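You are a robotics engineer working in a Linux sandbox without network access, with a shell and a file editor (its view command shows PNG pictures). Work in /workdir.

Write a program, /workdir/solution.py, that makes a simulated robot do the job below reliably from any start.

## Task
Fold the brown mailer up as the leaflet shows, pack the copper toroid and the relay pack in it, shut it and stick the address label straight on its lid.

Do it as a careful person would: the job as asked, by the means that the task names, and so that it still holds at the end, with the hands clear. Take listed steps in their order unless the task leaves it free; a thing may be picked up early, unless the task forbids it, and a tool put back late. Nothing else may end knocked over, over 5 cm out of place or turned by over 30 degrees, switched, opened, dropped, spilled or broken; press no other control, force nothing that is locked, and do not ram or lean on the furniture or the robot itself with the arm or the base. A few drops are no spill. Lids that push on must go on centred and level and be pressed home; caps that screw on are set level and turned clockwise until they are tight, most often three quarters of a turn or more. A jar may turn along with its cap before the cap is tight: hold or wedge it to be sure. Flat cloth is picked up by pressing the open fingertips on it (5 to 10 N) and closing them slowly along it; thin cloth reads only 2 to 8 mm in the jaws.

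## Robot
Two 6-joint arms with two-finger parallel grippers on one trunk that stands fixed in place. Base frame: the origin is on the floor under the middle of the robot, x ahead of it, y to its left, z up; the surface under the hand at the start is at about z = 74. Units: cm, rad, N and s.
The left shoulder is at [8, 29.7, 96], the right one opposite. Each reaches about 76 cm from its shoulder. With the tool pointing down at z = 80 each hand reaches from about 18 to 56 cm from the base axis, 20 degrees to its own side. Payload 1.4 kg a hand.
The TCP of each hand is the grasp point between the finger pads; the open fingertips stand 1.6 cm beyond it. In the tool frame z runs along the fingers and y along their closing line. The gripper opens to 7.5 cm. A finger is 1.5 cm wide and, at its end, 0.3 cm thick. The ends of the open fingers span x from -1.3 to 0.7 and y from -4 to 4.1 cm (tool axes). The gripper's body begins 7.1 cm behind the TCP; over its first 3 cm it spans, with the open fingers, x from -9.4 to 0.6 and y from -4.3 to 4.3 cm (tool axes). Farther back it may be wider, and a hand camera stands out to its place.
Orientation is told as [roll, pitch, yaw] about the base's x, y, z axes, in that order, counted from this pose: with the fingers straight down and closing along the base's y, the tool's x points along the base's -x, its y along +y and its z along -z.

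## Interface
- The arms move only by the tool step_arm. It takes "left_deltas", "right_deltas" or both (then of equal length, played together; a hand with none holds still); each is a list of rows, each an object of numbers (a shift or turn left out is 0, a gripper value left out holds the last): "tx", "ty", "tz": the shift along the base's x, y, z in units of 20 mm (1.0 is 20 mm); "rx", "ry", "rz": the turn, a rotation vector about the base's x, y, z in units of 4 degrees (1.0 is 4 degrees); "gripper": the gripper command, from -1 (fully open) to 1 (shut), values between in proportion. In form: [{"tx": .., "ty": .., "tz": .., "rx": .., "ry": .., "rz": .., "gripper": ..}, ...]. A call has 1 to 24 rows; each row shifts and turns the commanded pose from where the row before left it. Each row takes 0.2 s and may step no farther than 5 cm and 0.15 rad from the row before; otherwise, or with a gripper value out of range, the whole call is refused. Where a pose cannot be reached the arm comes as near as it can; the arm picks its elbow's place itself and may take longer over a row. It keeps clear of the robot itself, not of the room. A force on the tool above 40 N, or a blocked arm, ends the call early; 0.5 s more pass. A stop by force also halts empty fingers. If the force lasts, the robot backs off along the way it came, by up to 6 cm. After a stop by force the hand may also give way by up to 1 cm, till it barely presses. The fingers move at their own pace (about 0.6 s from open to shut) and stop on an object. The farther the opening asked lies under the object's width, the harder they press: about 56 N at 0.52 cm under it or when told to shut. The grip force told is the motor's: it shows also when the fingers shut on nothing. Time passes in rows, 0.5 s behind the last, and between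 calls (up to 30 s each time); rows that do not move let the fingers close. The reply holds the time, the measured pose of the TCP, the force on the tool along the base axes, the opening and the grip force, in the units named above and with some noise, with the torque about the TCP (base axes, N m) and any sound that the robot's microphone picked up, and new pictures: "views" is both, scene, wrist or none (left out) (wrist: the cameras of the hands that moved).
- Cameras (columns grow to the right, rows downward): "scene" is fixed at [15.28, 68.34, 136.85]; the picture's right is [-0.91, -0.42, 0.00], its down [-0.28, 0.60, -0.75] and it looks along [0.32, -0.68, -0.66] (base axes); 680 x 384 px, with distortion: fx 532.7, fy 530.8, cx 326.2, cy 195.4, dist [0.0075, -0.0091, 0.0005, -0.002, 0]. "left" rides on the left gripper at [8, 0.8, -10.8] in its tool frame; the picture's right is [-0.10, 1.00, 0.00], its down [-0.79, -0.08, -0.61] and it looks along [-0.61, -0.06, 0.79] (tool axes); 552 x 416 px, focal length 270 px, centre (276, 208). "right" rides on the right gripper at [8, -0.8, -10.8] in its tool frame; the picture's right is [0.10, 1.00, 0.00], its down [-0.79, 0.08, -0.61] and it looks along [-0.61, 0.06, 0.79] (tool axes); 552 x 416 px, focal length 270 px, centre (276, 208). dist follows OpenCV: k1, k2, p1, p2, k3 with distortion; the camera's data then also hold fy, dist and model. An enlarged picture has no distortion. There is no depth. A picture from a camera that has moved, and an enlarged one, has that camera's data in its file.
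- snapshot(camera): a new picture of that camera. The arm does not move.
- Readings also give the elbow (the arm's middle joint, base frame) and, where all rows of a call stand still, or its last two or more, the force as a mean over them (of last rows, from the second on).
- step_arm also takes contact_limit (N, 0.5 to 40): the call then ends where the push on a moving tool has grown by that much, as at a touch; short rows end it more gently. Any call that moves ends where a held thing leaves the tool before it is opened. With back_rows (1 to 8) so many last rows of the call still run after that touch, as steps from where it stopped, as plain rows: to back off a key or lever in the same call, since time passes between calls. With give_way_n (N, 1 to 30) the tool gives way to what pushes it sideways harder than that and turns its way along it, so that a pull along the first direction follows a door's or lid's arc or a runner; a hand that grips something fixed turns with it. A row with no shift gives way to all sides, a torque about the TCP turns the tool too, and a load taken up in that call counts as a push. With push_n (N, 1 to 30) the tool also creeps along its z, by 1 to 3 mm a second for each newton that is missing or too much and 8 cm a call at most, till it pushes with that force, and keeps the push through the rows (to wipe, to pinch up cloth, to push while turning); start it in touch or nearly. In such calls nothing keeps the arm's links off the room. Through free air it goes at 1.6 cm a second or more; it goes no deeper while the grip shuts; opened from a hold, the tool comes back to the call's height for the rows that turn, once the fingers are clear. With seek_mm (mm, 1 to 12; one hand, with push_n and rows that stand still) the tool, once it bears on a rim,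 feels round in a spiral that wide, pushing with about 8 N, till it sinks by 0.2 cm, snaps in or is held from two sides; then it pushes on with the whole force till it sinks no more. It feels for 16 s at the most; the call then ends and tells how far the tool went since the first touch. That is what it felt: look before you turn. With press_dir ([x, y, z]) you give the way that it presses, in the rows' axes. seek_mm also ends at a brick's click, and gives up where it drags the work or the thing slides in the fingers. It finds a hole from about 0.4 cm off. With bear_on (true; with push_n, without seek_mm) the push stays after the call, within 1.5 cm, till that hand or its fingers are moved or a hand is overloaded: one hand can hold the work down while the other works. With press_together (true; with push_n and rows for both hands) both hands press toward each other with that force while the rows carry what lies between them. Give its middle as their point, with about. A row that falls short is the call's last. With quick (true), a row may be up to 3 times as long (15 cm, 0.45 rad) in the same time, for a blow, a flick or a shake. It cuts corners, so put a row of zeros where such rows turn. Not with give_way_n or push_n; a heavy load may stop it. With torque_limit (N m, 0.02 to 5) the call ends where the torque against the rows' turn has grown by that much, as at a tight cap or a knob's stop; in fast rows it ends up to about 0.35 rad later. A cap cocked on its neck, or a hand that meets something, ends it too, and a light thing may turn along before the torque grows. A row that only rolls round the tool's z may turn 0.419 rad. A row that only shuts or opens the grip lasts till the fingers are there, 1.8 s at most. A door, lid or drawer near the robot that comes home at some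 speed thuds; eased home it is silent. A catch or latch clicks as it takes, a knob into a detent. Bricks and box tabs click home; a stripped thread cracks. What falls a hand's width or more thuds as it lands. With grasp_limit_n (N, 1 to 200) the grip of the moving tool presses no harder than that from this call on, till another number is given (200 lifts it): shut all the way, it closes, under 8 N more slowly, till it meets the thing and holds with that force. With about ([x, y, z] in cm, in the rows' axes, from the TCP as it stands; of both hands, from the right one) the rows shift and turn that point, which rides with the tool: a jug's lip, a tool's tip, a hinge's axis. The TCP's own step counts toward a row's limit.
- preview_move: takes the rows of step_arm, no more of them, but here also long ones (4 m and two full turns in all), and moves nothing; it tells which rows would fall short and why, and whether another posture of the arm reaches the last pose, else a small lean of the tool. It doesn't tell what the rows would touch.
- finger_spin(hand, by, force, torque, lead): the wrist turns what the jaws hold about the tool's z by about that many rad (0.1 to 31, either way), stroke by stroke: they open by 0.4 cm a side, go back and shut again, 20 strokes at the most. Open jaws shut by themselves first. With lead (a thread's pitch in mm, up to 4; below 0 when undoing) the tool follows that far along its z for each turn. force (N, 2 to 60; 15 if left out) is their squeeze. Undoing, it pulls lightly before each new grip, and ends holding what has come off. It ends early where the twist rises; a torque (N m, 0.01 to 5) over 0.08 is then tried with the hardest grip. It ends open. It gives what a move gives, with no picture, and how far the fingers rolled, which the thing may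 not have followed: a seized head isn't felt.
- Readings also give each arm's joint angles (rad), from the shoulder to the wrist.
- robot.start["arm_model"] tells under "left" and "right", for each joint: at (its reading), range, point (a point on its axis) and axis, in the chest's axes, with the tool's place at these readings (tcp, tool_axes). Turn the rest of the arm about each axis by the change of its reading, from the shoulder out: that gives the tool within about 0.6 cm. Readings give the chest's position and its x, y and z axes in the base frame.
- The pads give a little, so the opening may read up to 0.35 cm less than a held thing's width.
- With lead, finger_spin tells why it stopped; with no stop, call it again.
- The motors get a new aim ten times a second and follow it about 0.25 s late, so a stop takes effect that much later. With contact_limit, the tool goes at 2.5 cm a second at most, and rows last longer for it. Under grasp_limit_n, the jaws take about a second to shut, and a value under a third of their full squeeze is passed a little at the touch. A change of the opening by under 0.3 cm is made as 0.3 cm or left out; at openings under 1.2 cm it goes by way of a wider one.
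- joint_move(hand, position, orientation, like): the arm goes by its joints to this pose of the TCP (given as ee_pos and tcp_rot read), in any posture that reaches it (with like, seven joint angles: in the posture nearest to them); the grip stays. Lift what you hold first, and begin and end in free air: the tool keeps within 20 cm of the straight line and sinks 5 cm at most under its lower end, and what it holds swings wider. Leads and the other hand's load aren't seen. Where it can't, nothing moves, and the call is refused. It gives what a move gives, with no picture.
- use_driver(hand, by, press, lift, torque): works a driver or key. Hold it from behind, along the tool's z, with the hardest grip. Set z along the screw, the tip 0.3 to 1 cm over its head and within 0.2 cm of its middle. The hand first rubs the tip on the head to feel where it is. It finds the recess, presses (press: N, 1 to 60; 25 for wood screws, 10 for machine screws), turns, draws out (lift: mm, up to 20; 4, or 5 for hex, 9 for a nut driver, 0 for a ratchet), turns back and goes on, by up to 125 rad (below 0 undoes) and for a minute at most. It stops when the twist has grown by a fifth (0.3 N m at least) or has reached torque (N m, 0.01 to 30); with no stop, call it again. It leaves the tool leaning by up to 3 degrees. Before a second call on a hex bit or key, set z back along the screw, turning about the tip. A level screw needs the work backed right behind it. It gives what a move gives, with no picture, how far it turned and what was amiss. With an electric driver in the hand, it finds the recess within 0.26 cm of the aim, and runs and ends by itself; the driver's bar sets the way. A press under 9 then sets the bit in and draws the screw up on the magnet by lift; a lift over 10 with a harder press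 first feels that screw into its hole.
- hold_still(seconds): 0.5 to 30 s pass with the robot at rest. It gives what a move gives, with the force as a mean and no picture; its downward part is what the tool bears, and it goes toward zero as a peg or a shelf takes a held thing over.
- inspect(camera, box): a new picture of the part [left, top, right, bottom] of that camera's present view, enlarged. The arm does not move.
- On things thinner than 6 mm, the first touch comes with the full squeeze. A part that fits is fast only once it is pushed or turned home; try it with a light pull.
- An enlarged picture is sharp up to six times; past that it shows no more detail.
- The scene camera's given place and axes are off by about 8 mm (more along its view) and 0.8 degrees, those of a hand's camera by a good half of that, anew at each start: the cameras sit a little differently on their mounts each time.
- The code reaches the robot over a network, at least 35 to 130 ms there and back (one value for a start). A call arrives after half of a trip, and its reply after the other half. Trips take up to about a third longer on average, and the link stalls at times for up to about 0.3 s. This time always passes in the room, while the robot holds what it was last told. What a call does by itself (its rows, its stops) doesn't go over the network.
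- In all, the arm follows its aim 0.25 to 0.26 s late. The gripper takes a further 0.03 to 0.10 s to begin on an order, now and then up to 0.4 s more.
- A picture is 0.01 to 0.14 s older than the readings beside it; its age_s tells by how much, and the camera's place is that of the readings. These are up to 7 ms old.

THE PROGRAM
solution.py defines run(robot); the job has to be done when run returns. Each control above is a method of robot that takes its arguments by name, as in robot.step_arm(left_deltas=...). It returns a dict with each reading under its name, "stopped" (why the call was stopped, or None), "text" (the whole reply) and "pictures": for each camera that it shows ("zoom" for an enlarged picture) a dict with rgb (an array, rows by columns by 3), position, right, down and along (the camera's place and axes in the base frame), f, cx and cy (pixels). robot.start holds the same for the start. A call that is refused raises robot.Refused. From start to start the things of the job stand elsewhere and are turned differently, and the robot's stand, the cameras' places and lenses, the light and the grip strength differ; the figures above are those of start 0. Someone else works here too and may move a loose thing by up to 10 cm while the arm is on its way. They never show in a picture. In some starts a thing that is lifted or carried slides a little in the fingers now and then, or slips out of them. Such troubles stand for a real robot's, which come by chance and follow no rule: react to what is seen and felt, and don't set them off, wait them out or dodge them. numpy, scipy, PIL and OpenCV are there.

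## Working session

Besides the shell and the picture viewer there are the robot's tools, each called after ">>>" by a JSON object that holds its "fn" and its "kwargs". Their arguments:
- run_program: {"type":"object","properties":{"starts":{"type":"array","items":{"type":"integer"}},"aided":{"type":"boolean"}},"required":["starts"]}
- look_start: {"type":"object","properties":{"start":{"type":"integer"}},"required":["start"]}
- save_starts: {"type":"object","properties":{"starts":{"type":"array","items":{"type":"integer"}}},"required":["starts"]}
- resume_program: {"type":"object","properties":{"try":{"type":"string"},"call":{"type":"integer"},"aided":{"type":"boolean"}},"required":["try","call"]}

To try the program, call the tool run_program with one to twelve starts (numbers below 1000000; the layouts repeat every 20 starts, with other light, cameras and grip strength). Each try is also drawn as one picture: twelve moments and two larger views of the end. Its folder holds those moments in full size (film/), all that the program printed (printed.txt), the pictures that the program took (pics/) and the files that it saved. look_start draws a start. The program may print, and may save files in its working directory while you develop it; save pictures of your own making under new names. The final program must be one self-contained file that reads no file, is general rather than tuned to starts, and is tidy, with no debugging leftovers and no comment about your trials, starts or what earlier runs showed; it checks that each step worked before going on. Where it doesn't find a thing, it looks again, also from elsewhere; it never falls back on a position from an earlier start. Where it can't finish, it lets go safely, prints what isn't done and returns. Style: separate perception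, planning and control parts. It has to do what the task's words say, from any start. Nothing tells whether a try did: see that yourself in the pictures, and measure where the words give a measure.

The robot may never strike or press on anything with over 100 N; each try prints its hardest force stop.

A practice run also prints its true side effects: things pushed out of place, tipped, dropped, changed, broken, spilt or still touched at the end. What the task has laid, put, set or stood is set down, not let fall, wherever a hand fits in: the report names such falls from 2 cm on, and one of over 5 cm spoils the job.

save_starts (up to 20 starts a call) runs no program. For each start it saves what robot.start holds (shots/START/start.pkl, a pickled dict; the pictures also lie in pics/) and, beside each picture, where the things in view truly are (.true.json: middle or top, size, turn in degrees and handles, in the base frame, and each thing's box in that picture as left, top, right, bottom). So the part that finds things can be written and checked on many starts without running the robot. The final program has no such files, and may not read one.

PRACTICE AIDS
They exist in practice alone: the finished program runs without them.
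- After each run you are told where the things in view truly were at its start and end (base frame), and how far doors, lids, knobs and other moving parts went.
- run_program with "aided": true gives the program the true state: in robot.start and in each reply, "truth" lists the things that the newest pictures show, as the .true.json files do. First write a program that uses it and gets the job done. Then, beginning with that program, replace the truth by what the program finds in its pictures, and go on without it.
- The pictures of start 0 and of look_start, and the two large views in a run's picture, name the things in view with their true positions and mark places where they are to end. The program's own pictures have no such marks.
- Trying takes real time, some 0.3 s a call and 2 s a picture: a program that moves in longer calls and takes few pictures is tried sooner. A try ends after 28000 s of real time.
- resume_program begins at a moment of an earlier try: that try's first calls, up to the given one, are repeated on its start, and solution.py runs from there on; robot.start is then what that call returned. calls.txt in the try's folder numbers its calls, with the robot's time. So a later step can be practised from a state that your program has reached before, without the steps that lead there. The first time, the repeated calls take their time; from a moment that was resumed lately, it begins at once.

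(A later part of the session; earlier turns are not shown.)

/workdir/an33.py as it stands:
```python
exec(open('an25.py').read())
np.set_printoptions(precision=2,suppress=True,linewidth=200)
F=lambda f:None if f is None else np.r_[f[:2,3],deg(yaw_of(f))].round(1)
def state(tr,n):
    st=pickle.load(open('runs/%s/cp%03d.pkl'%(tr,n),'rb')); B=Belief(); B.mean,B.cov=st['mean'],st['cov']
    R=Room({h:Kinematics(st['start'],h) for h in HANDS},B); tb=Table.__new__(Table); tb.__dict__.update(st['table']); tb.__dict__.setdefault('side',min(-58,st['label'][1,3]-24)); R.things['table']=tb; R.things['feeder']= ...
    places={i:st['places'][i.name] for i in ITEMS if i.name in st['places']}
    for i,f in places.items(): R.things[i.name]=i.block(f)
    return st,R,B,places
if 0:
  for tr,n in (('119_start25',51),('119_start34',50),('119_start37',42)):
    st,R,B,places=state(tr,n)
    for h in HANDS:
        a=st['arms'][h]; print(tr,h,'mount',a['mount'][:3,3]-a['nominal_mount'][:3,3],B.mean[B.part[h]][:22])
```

```bash
cd /workdir && cat src/37_places.py src/38_things.py
```

```text
# ---------------------------------------------------------------- planning: where the mailer should lie

BEST_PLACE = level(37.5, 0, rad(-92))


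def fitting(room, frame, ways, angles):
    """The first of these ways to work on the mailer for which there is room when it lies in this frame, or None."""
    return next((way for way in ways if way.fits(room, frame, angles)), None)


def mailer_room(room, frames, angles):
    """For each frame, how far the mailer stays from the things around it, from the robot, and from toppling off the table."""
    shape = mailer_points(angles)
    shape = shape[np.unique(np.rint(shape / 2.2), axis=0, return_index=True)[1]]
    shape = np.vstack([shape[::3], Model(np.eye(4), angles).points[::3]])
    gaps = []
    for part in np.array_split(np.asarray(frames), len(frames) // 1000 + 1):
        points = shape @ np.swapaxes(part[:, :3, :3], 1, 2) + part[:, None, :3, 3]
        limits = [thing.distance(points) for thing in room.things.values()] + [points[..., 0] - 10.5]
        limits.append(np.where(shape[:, 2] > 1.2, room.BEAM.distance(points), np.inf))
        gaps.append(np.minimum(np.min(limits, (0, 2)), part[:, 0, 3] + 3.5 * part[:, 0, 1] - room.things["table"].edge - 5))
    return np.concatenate(gaps)


def awkwardness(frame, wanted):
    shift = np.abs(frame[:2, 3] - wanted[:2, 3])
    return shift @ [1, 0.12] + 0.3 * deg(abs(wrap(yaw_of(frame) - yaw_of(wanted))))


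def best_frame(room, wanted, angles, suits):
    """The frame nearest to the wanted one in which the mailer has room and which suits the next job, also if it is
    missed a little; or None."""
    frames = sorted((level(wanted[0, 3] + x, y, yaw_of(wanted) + rad(turn)) for x in np.arange(-9, 7.6, 1.5)
                     for y in wanted[1, 3] + np.arange(-21, 22, 3) for turn in (0, -4, 4, -9, 9, -16, 16, -25, 25, -35, 35)),
                    key=lambda frame: awkwardness(frame, wanted))
    front = 11.5 if angles["front"] < rad(55) else 6
    frames = [frame for frame, spare in zip(frames, mailer_room(room, frames, angles))
              if spare > 0.7 and min(apply(frame, vec(u, -front, 0))[0] for u in (-4, 4)) > room.things["table"].edge]
    fallback = None
    for frame in filter(suits, frames[:200]):
        if all(suits(frame @ level(0, 0.6 * way, rad(2 * way), 0)) for way in (-1, 1)):
            return frame
        fallback = frame if fallback is None else fallback
    return fallback


def frames_between(start, goal):
    count = max(1, math.ceil(max(np.array(gap(start, goal)) / [1.2, rad(4)])))
    return [blend(start, goal, share) for share in np.linspace(0, 1, count + 1)]


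def plan_slide(room, start, goal, angles):
    """Frames, closely spaced, through which the mailer can slide from one to another."""
    direct = frames_between(start, goal)
    spare = mailer_room(room, direct, angles)
    if spare.min() > min(spare[0], spare[-1], 1.5) - 0.25:
        return direct
    axes = np.arange(16, 54, 1.5), np.arange(-26, 27, 2.0), rad(np.arange(0, 360, 10))
    states = np.stack(np.meshgrid(*axes, indexing="ij"), -1)
    index = np.arange(states.size // 3).reshape(states.shape[:3])
    frames = np.array([level(*state) for state in states.reshape(-1, 3)])
    toll = 1 + 12 * np.maximum(0, 2 - mailer_room(room, frames, angles)) ** 2
    toll[np.r_[index[[0, -1]].ravel(), index[:, [0, -1]].ravel()]] = 1e6
    links = [(index.ravel(), np.roll(index, step, (0, 1, 2)).ravel(), np.linalg.norm(np.multiply(step, [1.5, 2, 2.6])))
             for step in itertools.product((-1, 0, 1), repeat=3) if any(step)]
    first, second, costs = (np.concatenate(parts) for parts in zip(*[(a, b, length * (toll[a] + toll[b])) for a, b, length in links]))
    nearest = lambda frame: np.argmin(np.linalg.norm(frames[:, :2] - frame[:2], axis=(1, 2)) + 1e-5 * toll
                                      + 20 * np.linalg.norm(frames[:, :2, 0] - frame[:2, 0], axis=1))
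    before = dijkstra(csr_matrix((costs, (first, second))), indices=nearest(goal), return_predecessors=True)[1]
    nodes = [nearest(start)]
    while before[nodes[-1]] >= 0:
        nodes.append(before[nodes[-1]])
    corners = [start] + list(frames[nodes[1:-1]]) + [goal]
    spare, path, here = mailer_room(room, corners, angles), [start], 0
    while here < len(corners) - 1:
        there = next((k for k in range(len(corners) - 1, here + 1, -1)
                      if mailer_room(room, frames_between(corners[here], corners[k]), angles).min()
                      > min(spare[here:k + 1].min(), 1.5) - 0.25), here + 1)
        path, here = path + frames_between(corners[here], corners[there])[1:], there
    return path


class Slide:
    """Slides the mailer along as much of a path as both hands can, with their shut fingertips pressed on the card:
    on flat panels, on the shut lid, or else against the two side walls."""

    PRESS, DRAG = 7.0, 0.27  # N; and the share of that which it takes to move the card
    SPOTS = [(side * u, v) for side in (-1, 1) for u, v in
             ((17.8, 0), (11.6, 0), (6.5, -2.5), (6.5, 2.5), (6, -7.4), (6, 7.4), (5.5, 12.4), (5.5, 16.6), (3.5, 21.3))]
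    # Degrees by which a wrist leans toward its own side and toward the robot, and by which its camera is turned to that side.
    LEANS = [(*lean, turn) for lean in ((6, 0), (14, 6), (10, -12), (24, 8), (10, 20), (22, 22), (34, 12)) for turn in (45, 0, 90)]
    WALL_LEANS = [(side, back, turn) for side, turn in ((36, 0), (44, 0), (53, 90)) for back in (6, -12, 24, 38)]

    def __init__(self, room, path, angles):
        path, card, self.leans = path[:20], standing_card(path[0], [angles]), self.LEANS
        if angles["lid"] > rad(80):
            spots, normals, card = [(u, 0, HEIGHT + CARD) for u in (-6.3, 6.3)], [Z, Z], None
        elif min(angles[side + " inner"] for side in SIDES) > rad(60):
            spots, normals, self.leans = [(s * HALF_LENGTH, -1.2, 3) for s in (-1, 1)], [-X, X], self.WALL_LEANS
        else:
            spots = [(*spot, CARD) for spot in self.SPOTS if lies_flat(spot, angles)]
            normals = [Z] * len(spots)
        spots, normals = np.array(spots), np.stack([np.array(normals) @ frame[:3, :3].T for frame in path], 1)
        tracks = np.stack([apply(frame, spots) for frame in path], 1)
        merit = lambda a, b, count: count + 0.08 * min(np.linalg.norm(spots[a.spot] - spots[b.spot]), 24) - 0.06 * (a.lean + b.lean)
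        pairs = [(a, b) for a, b in itertools.product(*[self.ways(room, hand, tracks, normals[:, 0], card) for hand in HANDS])
                 if np.linalg.norm(spots[a.spot] - spots[b.spot]) > 10]
        best, bound = (-np.inf, None, 0), lambda pair: merit(*pair, min(way.count for way in pair))
        for a, b in sorted(pairs, key=bound, reverse=True)[:150]:
            if bound((a, b)) <= best[0]:
                break
            count = min(a.count, b.count)
            count = np.sum(np.minimum.accumulate(clearance(a.centres[:count], b.centres[:count], a.radii)) > ARM_GAP + 1.5)
            if count > 1 and merit(a, b, count) > best[0]:
                best = (merit(a, b, count), (a, b), count)
        if best[1] is None:
            raise Trouble("no room to slide the mailer")
        self.path = path[:best[2]]
        self.tools = {hand: way.tools[:best[2]] for hand, way in zip(HANDS, best[1])}
        self.normals = {hand: normals[way.spot, :best[2]] for hand, way in zip(HANDS, best[1])}

    def force(self, hand, index, way):
        """A hand's force at a moment of the path, when it is to go a way."""
        normal = self.normals[hand][index]
        return self.PRESS * (self.DRAG * normal[2] * way / max(np.linalg.norm(way), 0.5) - normal)

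    def ways(self, room, hand, tracks, normals, card):
        """For each spot's track, the poses of a hand that follow it farthest."""
        shifts = lambda points: np.pad(points[..., None], [(0, 0)] * (points.ndim - 1) + [(0, 1), (3, 0)])
        tools = np.array([Press(leaning_axes(-SIDES[hand] * Y, -X, *lean), np.zeros(3)).tool for lean in self.leans])
        tools = tools[None, :, None] + shifts(tracks[:, None])
        postures = room.postures(hand, tools)
        spare = np.minimum(room.leeway(hand, postures), room.body_leeway(hand, postures) - 1.5 - room.caution)
        spare = np.minimum(spare, tracks[:, None, :, 0] - room.things["table"].edge - 1)
        spare[..., 0] = np.minimum(spare[..., 0], room.leeway(hand, room.postures(hand, tools[:, :, 0] + shifts(3 * normals[:, None])), card))
        if self.leans is self.WALL_LEANS:
            spare[..., 0] = np.minimum(spare[..., 0], room.leeway(hand, room.postures(hand, tools[:, :, 0]), card[card[:, 2] > TABLE_Z + HEIGHT]) + 0.6)
        spare[..., 1:][np.abs(np.diff(postures.q, axis=2)).max(-1) > 1] = 0
        counts = np.sum(np.minimum.accumulate(spare, 2) > 1.2, 2)
        slants = np.array([math.hypot(*lean[:2]) for lean in self.leans])
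        return [types.SimpleNamespace(spot=spot, count=counts[spot, k], lean=slants[k], tools=tools[spot, k],
                                      centres=postures.centres[spot, k], radii=postures.radii)
                for spot in range(len(tracks)) for k in np.argsort(0.06 * slants - counts[spot], kind="stable")[:8] if counts[spot, k] > 1]


class Carry:
    """Slides the mailer along as much of a path as a hand can that grips its front wall."""

    def __init__(self, room, path, angles):
        card, self.path = standing_card(path[0], [angles], ("front",)), []
        for grip, hand in [(grip, hand) for hand in HANDS for grip in front_grips(hand, angles) + [FrontGrip(hand, angles, 2.4, 17), FrontGrip(hand, angles, 3.4, 3, 3.2, 3.6)]]:
            taking = [Step(grip.approach, grip.width), Step(grip.first, grip.width), Step(grip.first, 0, grip.force)]
            if not room.allows(hand, [step.within(path[0]) for step in taking], card):
                continue
            postures = room.postures(hand, np.array(path)[:, None] @ np.array([grip.approach, grip.tool]), grip.width)
            count = np.sum(np.minimum.accumulate(room.leeway(hand, postures).min(1)) > 0.8 + room.caution)
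            if count > len(self.path):
                self.hand, self.grip, self.path = hand, grip, path[:count]


def vantage(room, hand, target, bearings, elevations, distances, card):
    """The first pose with room for the hand from which its camera sees a point clear of the fingers; failing that, the roomiest."""
    lens = vec(8, 0, -10.8)
    tools = [placed(aimed(side * math.cos(rad(up + 16)) + Z * math.sin(rad(up + 16)), side),
                    target + distance * (side * math.cos(rad(up)) + Z * math.sin(rad(up))), lens)
             for side in map(heading, bearings) for distance in distances for up in elevations]
    spare = room.leeway(hand, room.postures(hand, tools, OPEN), card)
    return tools[np.argmax(np.minimum(spare, 1.5))]


def vantages(room, box, angles):
    """Poses from which both hands see the whole mailer."""
    points = apply(box, mailer_points(angles))
    middle = (points.min(0) + points.max(0)) / 2 * [1, 1, 0] + Z * (TABLE_Z + 4)
    for turn in (0, 15, 30):
        tools = {hand: vantage(room, hand, middle, -side * rad(np.array([125, 110, 140, 95, 75]) - turn), (42, 36, 48), (38, 34), points)
                 for hand, side in SIDES.items()}
        left, right = (room.postures(hand, tools[hand]) for hand in HANDS)
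        if clearance(left.centres, right.centres, left.radii) > ARM_GAP + 2:
            return tools
    return {hand: rest_pose(hand, 100) for hand in HANDS}


def survey_poses(shift):
    """Poses of both hands that between them show the whole table."""
    for x, y, z, turn, lean in ((25, 27, 101, -20, 0), (25, 27, 101, 22, 0), (38, 24, 99, -5, 28)):
        yield {hand: pose((x + shift, -side * (y - shift), z - shift / 2), rot(Z * rad(-side * turn)) @ rot(-Y * rad(lean)) @ TOOL_DOWN) for hand, side in SIDES.items()}


def calibration_poses(room, hand, middle):
    """Varied poses from which a hand sees the flat blank."""
    side = SIDES[hand]
    tools = [pose(middle + [x, side * y, z], rot(Z * rad(side * turn)) @ rot(Y * rad(pitch)) @ rot(X * rad(side * roll)) @ TOOL_DOWN)
             for x, y, z, turn, pitch, roll in ((5, -10, 14, 0, 0, 0), (3, -4, 10, 50, -25, 0), (0, 0, 10, -20, -25, 20),
                                                (0, -4, 9, 30, 0, -25), (3, -9, 8, 80, -10, 0), (3, 0, 8, 0, -20, 0))]
    return [tool for tool, spare in zip(tools, room.leeway(hand, room.postures(hand, tools, OPEN))) if spare > 1]
# ---------------------------------------------------------------- planning: moving the items and the label

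FINGERTIP = vec(0, 0, TIP)


def glide(room, hand, start, end):
    """Tool poses up to the last of two, with the fingertips on a straight line and the wrist turning within its range."""
    (first, last), tips = room.postures(hand, [start, end]).q, [apply(tool, FINGERTIP) for tool in (start, end)]
    count = math.ceil(max(np.linalg.norm(tips[1] - tips[0]) / 1.8, np.abs(last - first).max() / 0.08, 1))
    return [placed(room.kinematics[hand].chain(first + share * (last - first))[0][:3, :3], tips[0] + share * (tips[1] - tips[0]),
                   FINGERTIP) for share in np.arange(1, count) / count] + [end]


class Transfer:
    """Takes an item by its sides and sets it down elsewhere. In its frames x points to the camera's side."""

    LOW, HIGH = 2.6, 7.8  # heights at which it passes over the other item, and over the mailer's walls
    PLAY = 0.6  # by which the fingers open to let go

    def __init__(self, hand, item, frame, turn, lean):
        self.hand, self.item, self.turn = hand, item, level(0, 0, rad(turn), 0)
        self.width = 2 * item.half[int(turn % 180 == 0)]
        axes = aimed(Z + X * math.tan(rad(lean)), X)
        centred = placed(axes, np.zeros(3), (-0.15, 0, TIP - 0.6))
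        self.grip = raised(centred, 0.2 - apply(centred, tip_corner(axes, -Z))[2])
        self.aim(frame)

    def aim(self, frame):
        self.taking = frame @ self.turn @ self.grip
        self.approach = self.taking @ pose(-7.5 * Z)

    def taken(self, tool):
        """Allows for where along the item the fingers have really shut."""
        along = self.grip[:3, :3] @ inv(self.taking)[:3, :3] @ (tool - self.taking)[:3, 3] * X
        self.grip = pose(along) @ self.grip

    def can_take(self, room, card):
        return room.allows(self.hand, [Step(tool, OPEN) for tool in (self.approach, blend(self.approach, self.taking, 0.5), self.taking)], card)

    def above(self, height):
        return self.target @ pose(height * Z) @ self.grip

    def can_bring(self, room, card, target, stations=()):
        """Whether it can be set down in a frame, by way of some stations, at the last of which it is raised; plans the way."""
        self.target, self.height = target, self.HIGH if stations else self.LOW
        stroke = [Step(self.above(0) @ pose(-Z * back), self.width + self.PLAY) for back in (0, self.height + 1)]
        if not room.allows(self.hand, stroke, card):
            return False
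        over = [pose(station - target[:3, 3]) @ self.above(0) for station in stations]
        corners = [raised(tool, self.LOW) for tool in [self.taking] + over] + [raised(tool, self.height) for tool in over[-1:]]
        corners.append(self.above(self.height))
        self.way = corners[:1] + [tool for a, b in zip(corners, corners[1:]) for tool in glide(room, self.hand, a, b)]
        hull = np.vstack([apply(tool @ inv(self.turn @ self.grip), self.item.hull) for tool in self.way])
        if min(thing.distance(hull).min() for thing in room.things.values()) < 0.4:
            return False
        centres, radii = (postures := room.postures(self.hand, self.way, self.width)).centres, postures.radii
        if len(card) and min(cKDTree(card).query(hull)[0].min() + 0.7, (cKDTree(card).query(centres)[0] - radii).min()) < 1.6:
            return False
        return room.allows(self.hand, [Step(tool, self.width) for tool in self.way + [self.above(self.height / 2)]], card)

    @property
    def result(self):
        """The item's pose afterwards."""
        frame = self.target @ inv(self.turn)
        return level(*frame[:2, 3], 0 if self.item.round else yaw_of(frame))


def takings(room, item, frame, card, leans, turns=()):
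    """The ways to take an item that there is room for, the preferred ones first."""
    for hand in HANDS:
        toward = room.kinematics[hand].points[0] - frame[:3, 3]
        facing = lambda turn: abs(wrap(yaw_of(frame) + rad(turn) - math.atan2(toward[1], toward[0])))
        for group in ([range(0, 360, 30)] if item.round else [(0, 180), turns]):
            for lean in leans:
                ways = (Transfer(hand, item, frame, turn, lean) for turn in sorted(group, key=facing)[:5])
                yield from (way for way in ways if way.can_take(room, card))


PACKED_AT = {RELAY: -2.8, TOROID: 3.8}


def plan_packing(room, item, frame, box, angles):
    """A transfer of an item into the open mailer, or None. The hand leans away from the lid; lid and walls may give a little."""
    card = standing_card(box, [{**angles, "front": rad(83), "back": rad(85), "lid": min(angles["lid"], 0) - rad(3)}])
    room, lean = room.without(item.name), rad(12)
    for way in takings(room, item, frame, card, (14, 24, 33)):
        side = SIDES[way.hand]
        target = box @ pose((PACKED_AT[item], 1.0, CARD + way.width / 2 * math.sin(lean)), rot(X * lean) @ rot(Z * math.pi * (side < 0)))
        for stations in ([(17.5, -1.5)], [(23, 2), (17.5, -1.5)]):
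            if way.can_bring(room, card, target, [apply(box, vec(u * side, v, CARD)) for u, v in stations]):
                return way
    return None


def parking_spots(room, near, kept_clear):
    """Free spots on the left of the table that lie apart from some points, the better ones first."""
    spots = np.array([(x, y, TABLE_Z) for x in np.arange(max(room.things["table"].edge + 6, 26), 53, 3) for y in np.arange(24, 47, 2.75)])
    spots = spots[np.min([thing.distance(spots) for thing in room.things.values()], 0) > 6.5]
    apart = cKDTree(kept_clear).query(spots)[0]
    cost = -3 * np.minimum(apart, 12) + 0.1 * np.linalg.norm(spots - near, axis=1) + 0.3 * np.linalg.norm(spots[:, :2] - [36, 36], axis=1)
    return spots[np.argsort(cost)]


def plan_parking(room, item, frame, layout, card):
    """A transfer of an item to a spot that is out of the way and from which it can be packed, or None."""
    room = room.without(item.name)
    spots = parking_spots(room, frame[:3, 3], layout.covered)[:12]
    for way in itertools.islice(takings(room, item, frame, card, (8, 20, 32, 42, 52), (90, 270)), 12):
        for spot in spots:
            for bearing in (180, 150, 210, 120, 240) if way.width < 5 else (110, 250, 90, 270):
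                if way.can_bring(room, card, level(*spot[:2], rad(bearing))) and layout.can_surely_pack(room, item, way.result):
                    return way
    return None


class Layout:
    """The best frame for folding the flat blank, and the points that it covers there and on its way."""

    def __init__(self, room, box):
        room, flat = room.without(RELAY.name, TOROID.name), dict.fromkeys(HINGES, 0.0)
        walled = {**flat, **{name: rad(88) for name in HINGES if name in ("front", "back") or name.endswith("ear")}}
        self.rolled = {**walled, **{name: rad(90) for side in SIDES for name in family(side + " outer")}}
        rolling = lambda frame, side: fitting(room, frame, roll_pushes(side, walled), walled)
        homes = (best_frame(room, BEST_PLACE, walled, lambda frame: test(rolling(frame, side) for side in SIDES)) for test in (all, any))
        self.home = next((home for home in homes if home is not None), BEST_PLACE)
        first = best_frame(room, self.home, flat, lambda frame: fitting(room, frame, front_wall_raisings(HANDS, flat), flat))
        path = plan_slide(room, box, self.home if first is None else first, flat)
        self.worked, passed = (np.vstack([apply(frame, BLANK[::3]) for frame in frames]) for frames in ([self.home, path[-1]], path))
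        self.covered, self.verdicts = np.vstack([self.worked, passed]), {}

    def can_pack(self, room, item, place):
        return plan_packing(room, item, place, self.home, self.rolled) is not None

    def can_surely_pack(self, room, item, place):
        """Whether an item can be packed from a place, also if it comes to lie a little off."""
        key = item.name, *np.round(place[:2].ravel(), 1)
        if key not in self.verdicts:
            misses = [pose(vec(0, 0.8 * way, 0)) @ place @ level(0, 0, rad(turn), 0) for way, turn in ((0, 0), (1, 6), (1, -6), (-1, 0))]
            self.verdicts[key] = all(self.can_pack(room, item, missed) for missed in misses)
        return self.verdicts[key]

    def suits(self, room, item, place):
        """Whether an item lies clear of the work and can be packed from there."""
        apart = lambda points: np.linalg.norm(points - place[:3, 3], axis=1).min()
        return apart(self.worked) > 8 and apart(self.covered) > 5.5 and self.can_pack(room, item, place)


LABEL_PLACE = pose((1.2, 0.15, HEIGHT + CARD))  # on the shut lid
FLAP = 1.73  # the width of the label's free strip


def flap_bent(angle):
    return turn_about((FLAP - LABEL_HALF[1]) * Y, -angle * X)


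class Peel:
    """Pinches the label in the middle of its free edge and twists it off its backing. Poses are in the label's frame."""

    hand, TEST_LIFT = "right", 1.3

    def __init__(self, camera, slant, pitch):
        self.pitch, self.twists = rad(pitch), []
        bite = np.interp(pitch, [35, 65], [0.95, 1.3])
        self.flat = placed(rot(Z * rad(slant)) @ aimed(-Y, camera * X), (bite - LABEL_HALF[1]) * Y, FINGERTIP)
        self.grip, self.opening = self.closing(0), 2 * FLAP * math.sin(self.pitch) + 1.2
        self.astride = self.closing(self.pitch * 0.9)
        self.approach = self.astride @ pose(-3.2 * Z)
        self.viewing = raised(self.astride @ pose(-6.3 * Z), 1.2)
        self.lifting = [pose((0, -back, up)) @ self.grip for back, up in ((0.2, 2.5), (0.6, 4), (1, 5.5), (1.5, 7))]

    def closing(self, angle):
        """The pose in which the lower finger has the strip's edge, while the strip has still to rise by an angle."""
        return flap_bent(self.pitch) @ pose(FLAP * (1 - math.cos(angle)) * Y) @ self.flat

    def twisted(self, degrees):
        return turn_about(apply(self.grip, FINGERTIP), Y * rad(degrees)) @ self.grip

    def can_take(self, room, label):
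        """Whether the hand has room at the feeder; chooses the twists that it has room for."""
        allows = lambda tools, width: room.allows(self.hand, [Step(label @ tool, width) for tool in tools], None)
        if not allows([self.viewing, self.approach, self.astride], self.opening) or not allows([self.grip, self.lifting[-1]], 0):
            return False
        self.twists = [twist for twist in (17, -17, 23, -23, 28, -28) if allows([self.twisted(twist)], 0)]
        return any(abs(twist) > 20 for twist in self.twists)


def peels():
    """The ways to take the label, the preferred ones first."""
    kinds = sorted(itertools.product((25, 35, 45, 55, 65), (0, 22, -22)), key=lambda kind: kind[0] + 0.6 * abs(kind[1]))
    return (Peel(camera, slant, pitch) for pitch, slant in kinds for camera in (1, -1))


class Laying:
    """Sets the far edge of the held label on the lid and lowers the rest; the other hand presses it on while the
    fingers let go. Poses are in the frame of the label's place."""

    def __init__(self, peel, pitch):
        self.hand, self.pitch, self.hold = peel.hand, pitch, None
        self.held_as(peel.flat)

    def held_as(self, flat):
        """Plans for this pose of the tool on the flat label."""
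        self.flat = flat
        self.lowering = [turn_about(LABEL_HALF[1] * Y, -slope * X) @ flap_bent(self.pitch - slope) @ flat for slope in np.linspace(self.pitch, 0, 7)]
        self.hovering, last = raised(self.lowering[0], 1.4), self.lowering[-1]
        self.leaving = [pose((0, -back, 0.35 + 0.3 * back)) @ last for back in np.arange(0, 3.4, 0.3)] + [pose((0, -3.8, 3.5)) @ last]

    def fits(self, room, box, angles, play=rad(6)):
        """Whether both hands have room at the lid, also if the label has turned in the fingers; chooses the pose of the
        one that presses the label on."""
        stroke = [Step(LABEL_PLACE @ level(0, 0, turn, 0) @ tool, 1.0)
                  for tool in (raised(self.hovering, 4), self.lowering[-1], self.leaving[-1]) for turn in (-play, play)]
        if not room.allows(self.hand, [step.within(box) for step in stroke], None):
            return False
        holder = OTHER[self.hand]
        spot = apply(LABEL_PLACE, vec(2.3 * SIDES[holder], 1.2, 0))[:2]
        hold = choose_hold(room, holder, box, lid_presses(holder, box, spot, 13), stroke, [angles])
        self.hold = hold or self.hold
        return hold is not None


def layings(peel):
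    return (Laying(peel, max(rad(22), peel.pitch - rad(22)) + rad(more)) for more in (0, 7, 14))
```

```bash
cd /workdir && cat exp/live.py exp/p2.py; cat build.py; cat sub.py
```

```text
import pickle,time,os,traceback
np.set_printoptions(precision=2,suppress=True,linewidth=200)
AL=lambda n:n.replace(' wall top',' top').replace(' lid wing',' wing').replace(' wall','').replace(' flap','')
AB=lambda n:''.join(w[0] for w in n.replace('wing','g').split()) if ' ' in n else n
FR=lambda f:None if f is None else np.r_[f[:2,3],deg(yaw_of(f))].round(1)
T0=time.time()
import builtins
def print(*a,**k):
    with open("out.txt","a") as f: builtins.print(*a,file=f)
class Spy:
    def __init__(s,robot,n=0): s.r=robot; s.n=n; s.start=robot.start; s.Refused=robot.Refused; s.truth={}; s.fresh={}; s.t=0; s.eat(robot.start)
    def eat(s,r):
        s.fresh.update({t['name'].replace('brown mailer ',''):t for t in (r.get('truth') or [])}); s.truth.update(s.fresh); s.t=r.get('time',s.t)
    def __getattr__(s,name):
        def f(**k):
            s.n+=1; r=getattr(s.r,name)(**k)
            if name not in('snapshot','inspect'): s.fresh={}
            s.eat(r)
            if 'left_ee_pos' in r and name!='snapshot':
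                open('log.txt','a').write('%d %.1f %s '%(s.n,r['time'],''.join(h[0]+str(len(k[h+'_deltas'])) for h in HANDS if h+'_deltas' in k) or name)+' | '.join('%s w%.2f f%s'%(r[h+'_ee_pos'],r[h+'_grip_width'],r[h+'_wrist_force']) for h in HANDS)+'\n')
            for l in r['text'].split('\n'):
                if name not in('inspect','snapshot') and l.strip() and not l.startswith(('time','left_','right_','chest','truth','picture','stops so far','left joints','right joints')): print('   [%d] %s'%(s.n,l[:110]))
            return r
        return f
def overlay(belief,p,name,polys=()):
    im=cv2.cvtColor(p.rgb,cv2.COLOR_RGB2BGR).copy(); poses=Model(belief.box,belief.angles).poses
    for c in [apply(t,c[3]) for t,c in zip(poses,PANELS.values())]+list(polys):
        cv2.polylines(im,[np.clip(p.project(c)*16,-1e5,1e5).astype('i4')],True,(0,255,0),1,cv2.LINE_AA,4)
    cv2.imwrite(name+'.jpg',im)
def compare(w,tag):
    fr=w.rig.robot.fresh; T={AL(n):t['now'] for n,t in fr.items() if 'now' in t}; m=fr.get('brown mailer'); A=w.belief.angles; b=FR(w.belief.box)
    s='  %s[%d] box %s'%(tag,w.rig.robot.n,b)
    if m: s+=' err %s%s'%(np.r_[b[:2]-m['centre'][:2],(b[2]-m['yaw']+180)%360-180].round(1),' TILT %s'%m['tilt'] if m['tilt'] else '')
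    if T: s+=' '+' '.join('%s=%d/%d%s'%(AB(n),T[n],deg(A[n]),'!!'*int(abs(T[n]-deg(A[n]))>5)) for n in HINGES if n in T and (abs(T[n]-deg(A[n]))>2.5 or (tag=='obs' and abs(T[n])>3 and n not in w.locked)))
    else: s+=' '+' '.join('%s=%d'%(AB(n),deg(A[n])) for n in HINGES if tag=='obs' and abs(A[n])>.05 and n not in w.locked)
    print(s,flush=True)
def keep(w,pics,before,tag,**more):
    n=w.rig.robot.n
    pickle.dump(dict(pics=[{k:v for k,v in p.__dict__.items() if k not in('smooth','warmth','colours')} for p in pics],mean=before.mean,cov=before.cov,truth=dict(w.rig.robot.fresh),**more),open('k%03d_%s.pkl'%(n,tag),'wb'))
    for p in pics: overlay(w.belief,p,'s%03d_%s_%s'%(n,tag,p.source))
def hook(cls,name):
    def deco(f):
        old=getattr(cls,name); setattr(cls,name,lambda s,*a,**k:f(old,s,*a,**k))
    return deco
PICS=[]; PEEK=set()
@hook(Rig,'picture')
def _(old,s,*a):
    p=old(s,*a); PICS.append(p); return p
@hook(Watcher,'look')
def _(old,s,*hands):
    PICS.clear(); b=s.belief.copy()
    try: old(s,*hands)
    finally: compare(s,'look'); keep(s,PICS,b,'look')
@hook(Watcher,'observe')
def _(old,s,hinges=()):
    PICS.clear(); b=s.belief.copy(); old(s,hinges); compare(s,'obs'); keep(s,PICS,b,'obs',hinges=hinges,locked=set(s.locked))
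@hook(Watcher,'survey')
def _(old,s):
    PICS.clear()
    try: old(s)
    finally: keep(s,PICS,s.belief,'survey')
    compare(s,'survey'); print('   edge',s.table.edge,'side',s.table.side,'label',FR(s.label),[(i.name,FR(f)) for i,f in s.places.items()])
@hook(Watcher,'sight_item')
def _(old,s,item,hand):
    PICS.clear(); r=old(s,item,hand); t=s.rig.robot.fresh.get(item.name,{}); print('  item',item.name,r,FR(s.places[item]),t.get('centre'),t.get('yaw')); keep(s,PICS,s.belief,'item'); return r
@hook(Watcher,'contents')
def _(old,s):
    PICS.clear(); r=old(s); fr=s.rig.robot.fresh; print('  contents',[i.name for i in r],[(apply(inv(s.belief.box),fr[i.name]['centre']),fr[i.name]['tilt']) for i in ITEMS if i.name in fr]); keep(s,PICS,s.belief,'contents'); return r
@hook(Watcher,'sight_label')
def _(old,s,hand,frame,*a,**k):
    PICS.clear(); r=old(s,hand,frame,*a,**k); t=s.rig.robot.fresh.get('address label',{})
    print('  label',hand,None if r is None else np.r_[r[:3,3],deg(yaw_of(r))],t.get('centre'),t.get('yaw'),t.get('tilt')); keep(s,PICS,s.belief,'label',frame=frame)
    for p in PICS: overlay(s.belief,p,'s%03d_label_%s'%(s.rig.robot.n,p.source),[apply(frame if r is None else r,LABEL_HALF*np.array([[1,1,0],[1,-1,0],[-1,-1,0],[-1,1,0]]))])
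    return r
def snap(w,tag):
    p=w.close_up('scene',apply(w.belief.box,np.array([(u,v,z) for u in(-16,16) for v in(-9,12) for z in(0,12)])))
    if p is not None: cv2.imwrite('s%03d_%s.jpg'%(w.rig.robot.n,tag.replace(' ','_')),p.rgb[...,::-1])
    return ' '.join('%s=%d'%(AB(AL(n)),t['now']) for n,t in w.rig.robot.fresh.items() if 'now' in t and abs(t['now'])>3 and AL(n) not in w.locked)
BOTH=set()
def note(s,tag,hand,**v):
    if tag in BOTH:
        PICS.clear(); ps=[s.rig.picture(h) for h in HANDS]; keep(s.watcher,ps,s.belief,tag,hand=hand)
    a=s.arms[hand]; B=inv(s.belief.box); r=s.rig.reply
    print('     %s[%d] %s tip %s w %.2f f %s'%(tag,s.rig.robot.n,hand[0],apply(B@a.tool,FINGERTIP).round(1),a.opening,r[hand+'_wrist_force']),' '.join('%s %s'%(k,np.round(x,1)) for k,x in v.items() if k!='label'),snap(s.watcher,tag) if tag in PEEK else '',flush=True)
Bench.note=note
@hook(Bench,'back_off')
def _(old,s):
    print('     trouble:',snap(s.watcher,'trouble'),[l.name for l in traceback.extract_tb(__import__('sys').exc_info()[2])][1:]); old(s)
@hook(Job,'move')
def _(old,s,goal):
    print('  move',FR(s.belief.box),'->',FR(goal)); old(s,goal)
def save(job,name):
    rig,w=job.rig,job.watcher
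    pickle.dump(dict(n=rig.robot.n,start={k:v for k,v in rig.robot.start.items()},mean=job.belief.mean,cov=job.belief.cov,reply={k:v for k,v in rig.reply.items() if k!='pictures'},
      arms={h:{k:v for k,v in a.__dict__.items() if k not in('belief','kinematics')} for h,a in rig.arms.items()},table=w.table.__dict__,places={i.name:f for i,f in w.places.items()},label=w.label,locked=w.locked,
      job={k:v for k,v in job.__dict__.items() if k not in('rig','belief','room','watcher','bench','handling','peel','laying','layout')},layout=job.layout and job.layout.__dict__),open(name,'wb'))
def restore(robot,path):
    st=pickle.load(open(path,'rb')); spy=Spy(robot,st['n']); spy.start=st['start']; job=Job(spy); w=job.watcher
    job.belief.mean,job.belief.cov=st['mean'],st['cov']; job.rig.reply=st['reply']; job.__dict__.update(st['job'])
    if st.get('layout'): job.layout=Layout.__new__(Layout); job.layout.verdicts={}; job.layout.__dict__.update(st['layout'])
    for h,a in job.rig.arms.items(): a.__dict__.update(st['arms'][h])
    tb=Table.__new__(Table); tb.__dict__.update(st['table']); tb.__dict__.setdefault('side',min(-58,st['label'][1,3]-24)); job.room.things['table']=tb; w.note_label(st['label']); w.locked=st['locked']
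    for i in ITEMS:
        if i.name in st['places']: w.note_item(i,st['places'][i.name])
    return job
CMD={h:[] for h in HANDS}
@hook(Arm,'row')
def _(old,s,*a,**k):
    r=old(s,*a,**k); CMD[s.hand].append((s.command,s.width)); return r
@hook(Rig,'send')
def _(old,s,rows,**k):
    try: return old(s,rows,**k)
    finally:
        for h,c in CMD.items():
            if c:
                P=s.room.postures(h,[x[0] for x in c],[x[1] for x in c]); lee=(s.room.BEAM.distance(P.centres)-P.radii).min(-1)
                if lee.min()<1.5 or 'out of reach' in s.reply['text']:
                    pickle.dump((s.robot.n,h,c[:],lee,[l for l in s.reply['text'].split('\n') if 'out of reach' in l]),open('beam.pkl','ab'))
            c.clear()
STOP=[]; CAP=[3000]
@hook(Job,'next_task')
def _(old,s):
    t=old(s); save(s,'cp%03d.pkl'%s.rig.robot.n); print('TASK',t and t[0],'call',s.rig.robot.n,'t %.0f'%s.rig.robot.t,'real %.0f cpu %.0f'%(time.time()-T0,time.process_time()),flush=True)
    return None if t and (t[0] in STOP or time.time()-T0>CAP[0]) else t
real_run=run
FROM=[None]
def run(robot):
    try:
        if robot.start['time']>1: resume(robot,*FROM)
        else: real_run(Spy(robot))
    except Exception: print('CRASH',traceback.format_exc()[-1500:])
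def resume(robot,tr,n,retry=True):
    job=restore(robot,'/workdir/runs/%s/cp%03d.pkl'%(tr,n))
    try: job.work(); print('DONE')
    except Trouble as t: print('Not done:',t); job.bench.back_off()
    job.rig.travel(**{h:rest_pose(h) for h in HANDS})
PEEK|={'pressed','left','rolled','pinched','curled','tilted','under','handed'}
Job.MOST_TRIES=5
import sys,glob
parts=[open(f).read() for f in sorted(glob.glob('src/*.py'))]
parts+=[open(f).read() for f in sys.argv[1:]]
open('solution.py','w').write('\n\n'.join(p.strip('\n')+'\n' for p in parts))
compile(open('solution.py').read(),'solution.py','exec')
def sub(f,a,b,n=1):
    s=open(f).read(); assert a in s,(f,a); open(f,'w').write(s.replace(a,b) if n==0 else s.replace(a,b,n))
def between(f,a,b,new):
    s=open(f).read(); i=s.index(a); j=s.index(b,i) if b else len(s); open(f,'w').write(s[:i]+new+s[j:])
```

```bash
cd /workdir && cat an87.py; grep -l joint_move runs/13[0-9]*/log.txt | head -20; cat vj.py
```

```text
exec(open('an33.py').read())
import glob,re
for s in (161,165,169,172,162,163,166):
    print('==',s,[l.strip()[:70] for l in open('runs/139_start%d/out.txt'%s) if 'stopped in' in l][:7])
    fs=sorted(glob.glob('runs/139_start%d/cp*.pkl'%s))
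    for f in (fs[-6:] if s!=166 else fs[6:11]):
        st=pickle.load(open(f,'rb'))
        print(f[-7:-4],*[(h[0],(st['arms'][h]['command'][:3,3]-st['arms'][h]['reading'][:3,3]).round(1).tolist()) for h in HANDS])
runs/130_start60/log.txt
runs/130_start61/log.txt
runs/130_start62/log.txt
runs/130_start64/log.txt
runs/130_start66/log.txt
runs/130_start67/log.txt
runs/130_start71/log.txt
runs/130_start72/log.txt
runs/131_start45/log.txt
runs/132_start43/log.txt
runs/133_start80/log.txt
runs/133_start85/log.txt
runs/133_start91/log.txt
runs/133_start99/log.txt
runs/134_start106/log.txt
runs/135_start124/log.txt
runs/135_start131/log.txt
runs/135_start137/log.txt
runs/139_start164/log.txt
runs/139_start179/log.txt
# virtual job: planning only.  usage: vj.py try[:call] ...
exec(open('an33.py').read())
import re
def virtual(tr,n=None):
    fresh=n is None
    if n is None: n=int(re.search(r'TASK clearing call (\d+)',open('runs/%s/out.txt'%tr).read())[1])
    st,R,B,places=state(tr,n); log=[]; t0=time.time()
    class W:
        def __init__(s): s.places=places; s.label=st['label']; s.locked=set(st['locked']); s.inside=[]
        def observe(s,h=()): pass
        def forget_item(s,i): s.places.pop(i,None); R.things.pop(i.name,None)
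        def contents(s): return s.inside
        def find_label_again(s): pass
        def label_on_lid(s): return 1
        def search_item(s,i): raise Trouble('search')
    w=W(); A=lambda n,a:B.expect(n,a,1)
    class Bn:
        def release(s,*a): pass
        def back_off(s): raise SystemError
        def slide(s,p): B.put(p.path[-1],.1,.1); log.append('SW'[p.leans is p.WALL_LEANS]+'%s'%F(B.box).round().astype(int))
        def carry(s,p): B.put(p.path[-1],.1,.1); log.append('C%s'%F(B.box).round().astype(int))
        def pinch(s,p,a): A('front',22); log.append('pinch')
        def fold_over(s,p): A('front',80); log.append('fold')
        def tilt_base(s,p): A('back',64 if p.end>120 else 50); log.append('tilt%s%d/%d/%d'%(p.hand[0],p.end,p.tilt,deg(np.arccos(-p.grip.tool[2,2]))))
        def push(s,p,d=0):
            if 'ear' in p.panel: A(p.panel,90)
            else: A('back',40 if p.stages[-1].angles['back']==85 else 64 if deg(B.angles['back'])<58 else 83)
            log.append(''.join(x[0] for x in p.panel.split()))
        def swing(s,p,d): A(p.panel,55 if p.panel=='tuck' else 88); log.append(''.join(x[0] for x in p.panel.split()))
        def roll(s,p):
            for part in ("outer","top","inner","front ear","back ear"): A(f"{p.hand} {part}",89.5); w.locked.add(f"{p.hand} {part}")
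            A('front',88); A('back',88); log.append('roll')
        def shut(s,p):
            for n in ('lid','tuck'): A(n,90)
            log.append('shut')
    class H:
        def transfer(s,i,planner,into):
            p=planner(w.places[i]); log.append(('pack ' if into else 'park ')+i.name[0]+p.hand[0])
            if into: w.inside.append(i)
            else: w.places[i]=p.result; R.things[i.name]=i.block(p.result)
        def drag(s,i,planner):
            p=planner(w.places[i]); log.append('drag '+i.name[0]+p.hand[0]+str(F(p.result).round())); w.places[i]=p.result; R.things[i.name]=i.block(p.result)
        def peel(s,p): log.append('peel'+p.hand[0])
        def hover(s,p): return 1
        def lay(s,*a): pass
        def smooth(s,*a): pass
    j=Job.__new__(Job); j.belief,j.room,j.watcher,j.bench,j.handling=B,R,w,Bn(),H()
    j.unchecked=False; j.misses=0; j.front_was=-90; j.laying=None; j.__dict__.update(st['job']); j.layout=None
    if fresh: j.done-={'clearing'}
    else: j.layout=Layout.__new__(Layout); j.layout.verdicts={}; j.layout.__dict__.update(st['layout']); j.tries.clear()
    R.caution=0; log.append(str(F(B.box).round()))
    try:
        while (t:=j.next_task()) is not None:
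            t1=time.time(); j.tries[t[0]]+=1; j.moving=[]; t[1]()
            if time.time()-t1>20: log.append('(%.0fs)'%(time.time()-t1))
            if j.tries[t[0]]>8: raise Trouble('loop')
        log.append('DONE')
    except Trouble as e: log.append('!! %s: %s'%(t[0],e))
    print(tr,'L%d'%(int(tr.split('start')[1])%20),' '.join(log).replace('  ',' ').replace('[ ','['),'%.0fs'%(time.time()-t0),flush=True)
if __name__=='__main__':
  for a in sys.argv[1:]:
    virtual(*[int(x) if x.isdigit() else x for x in a.split(':')])
```

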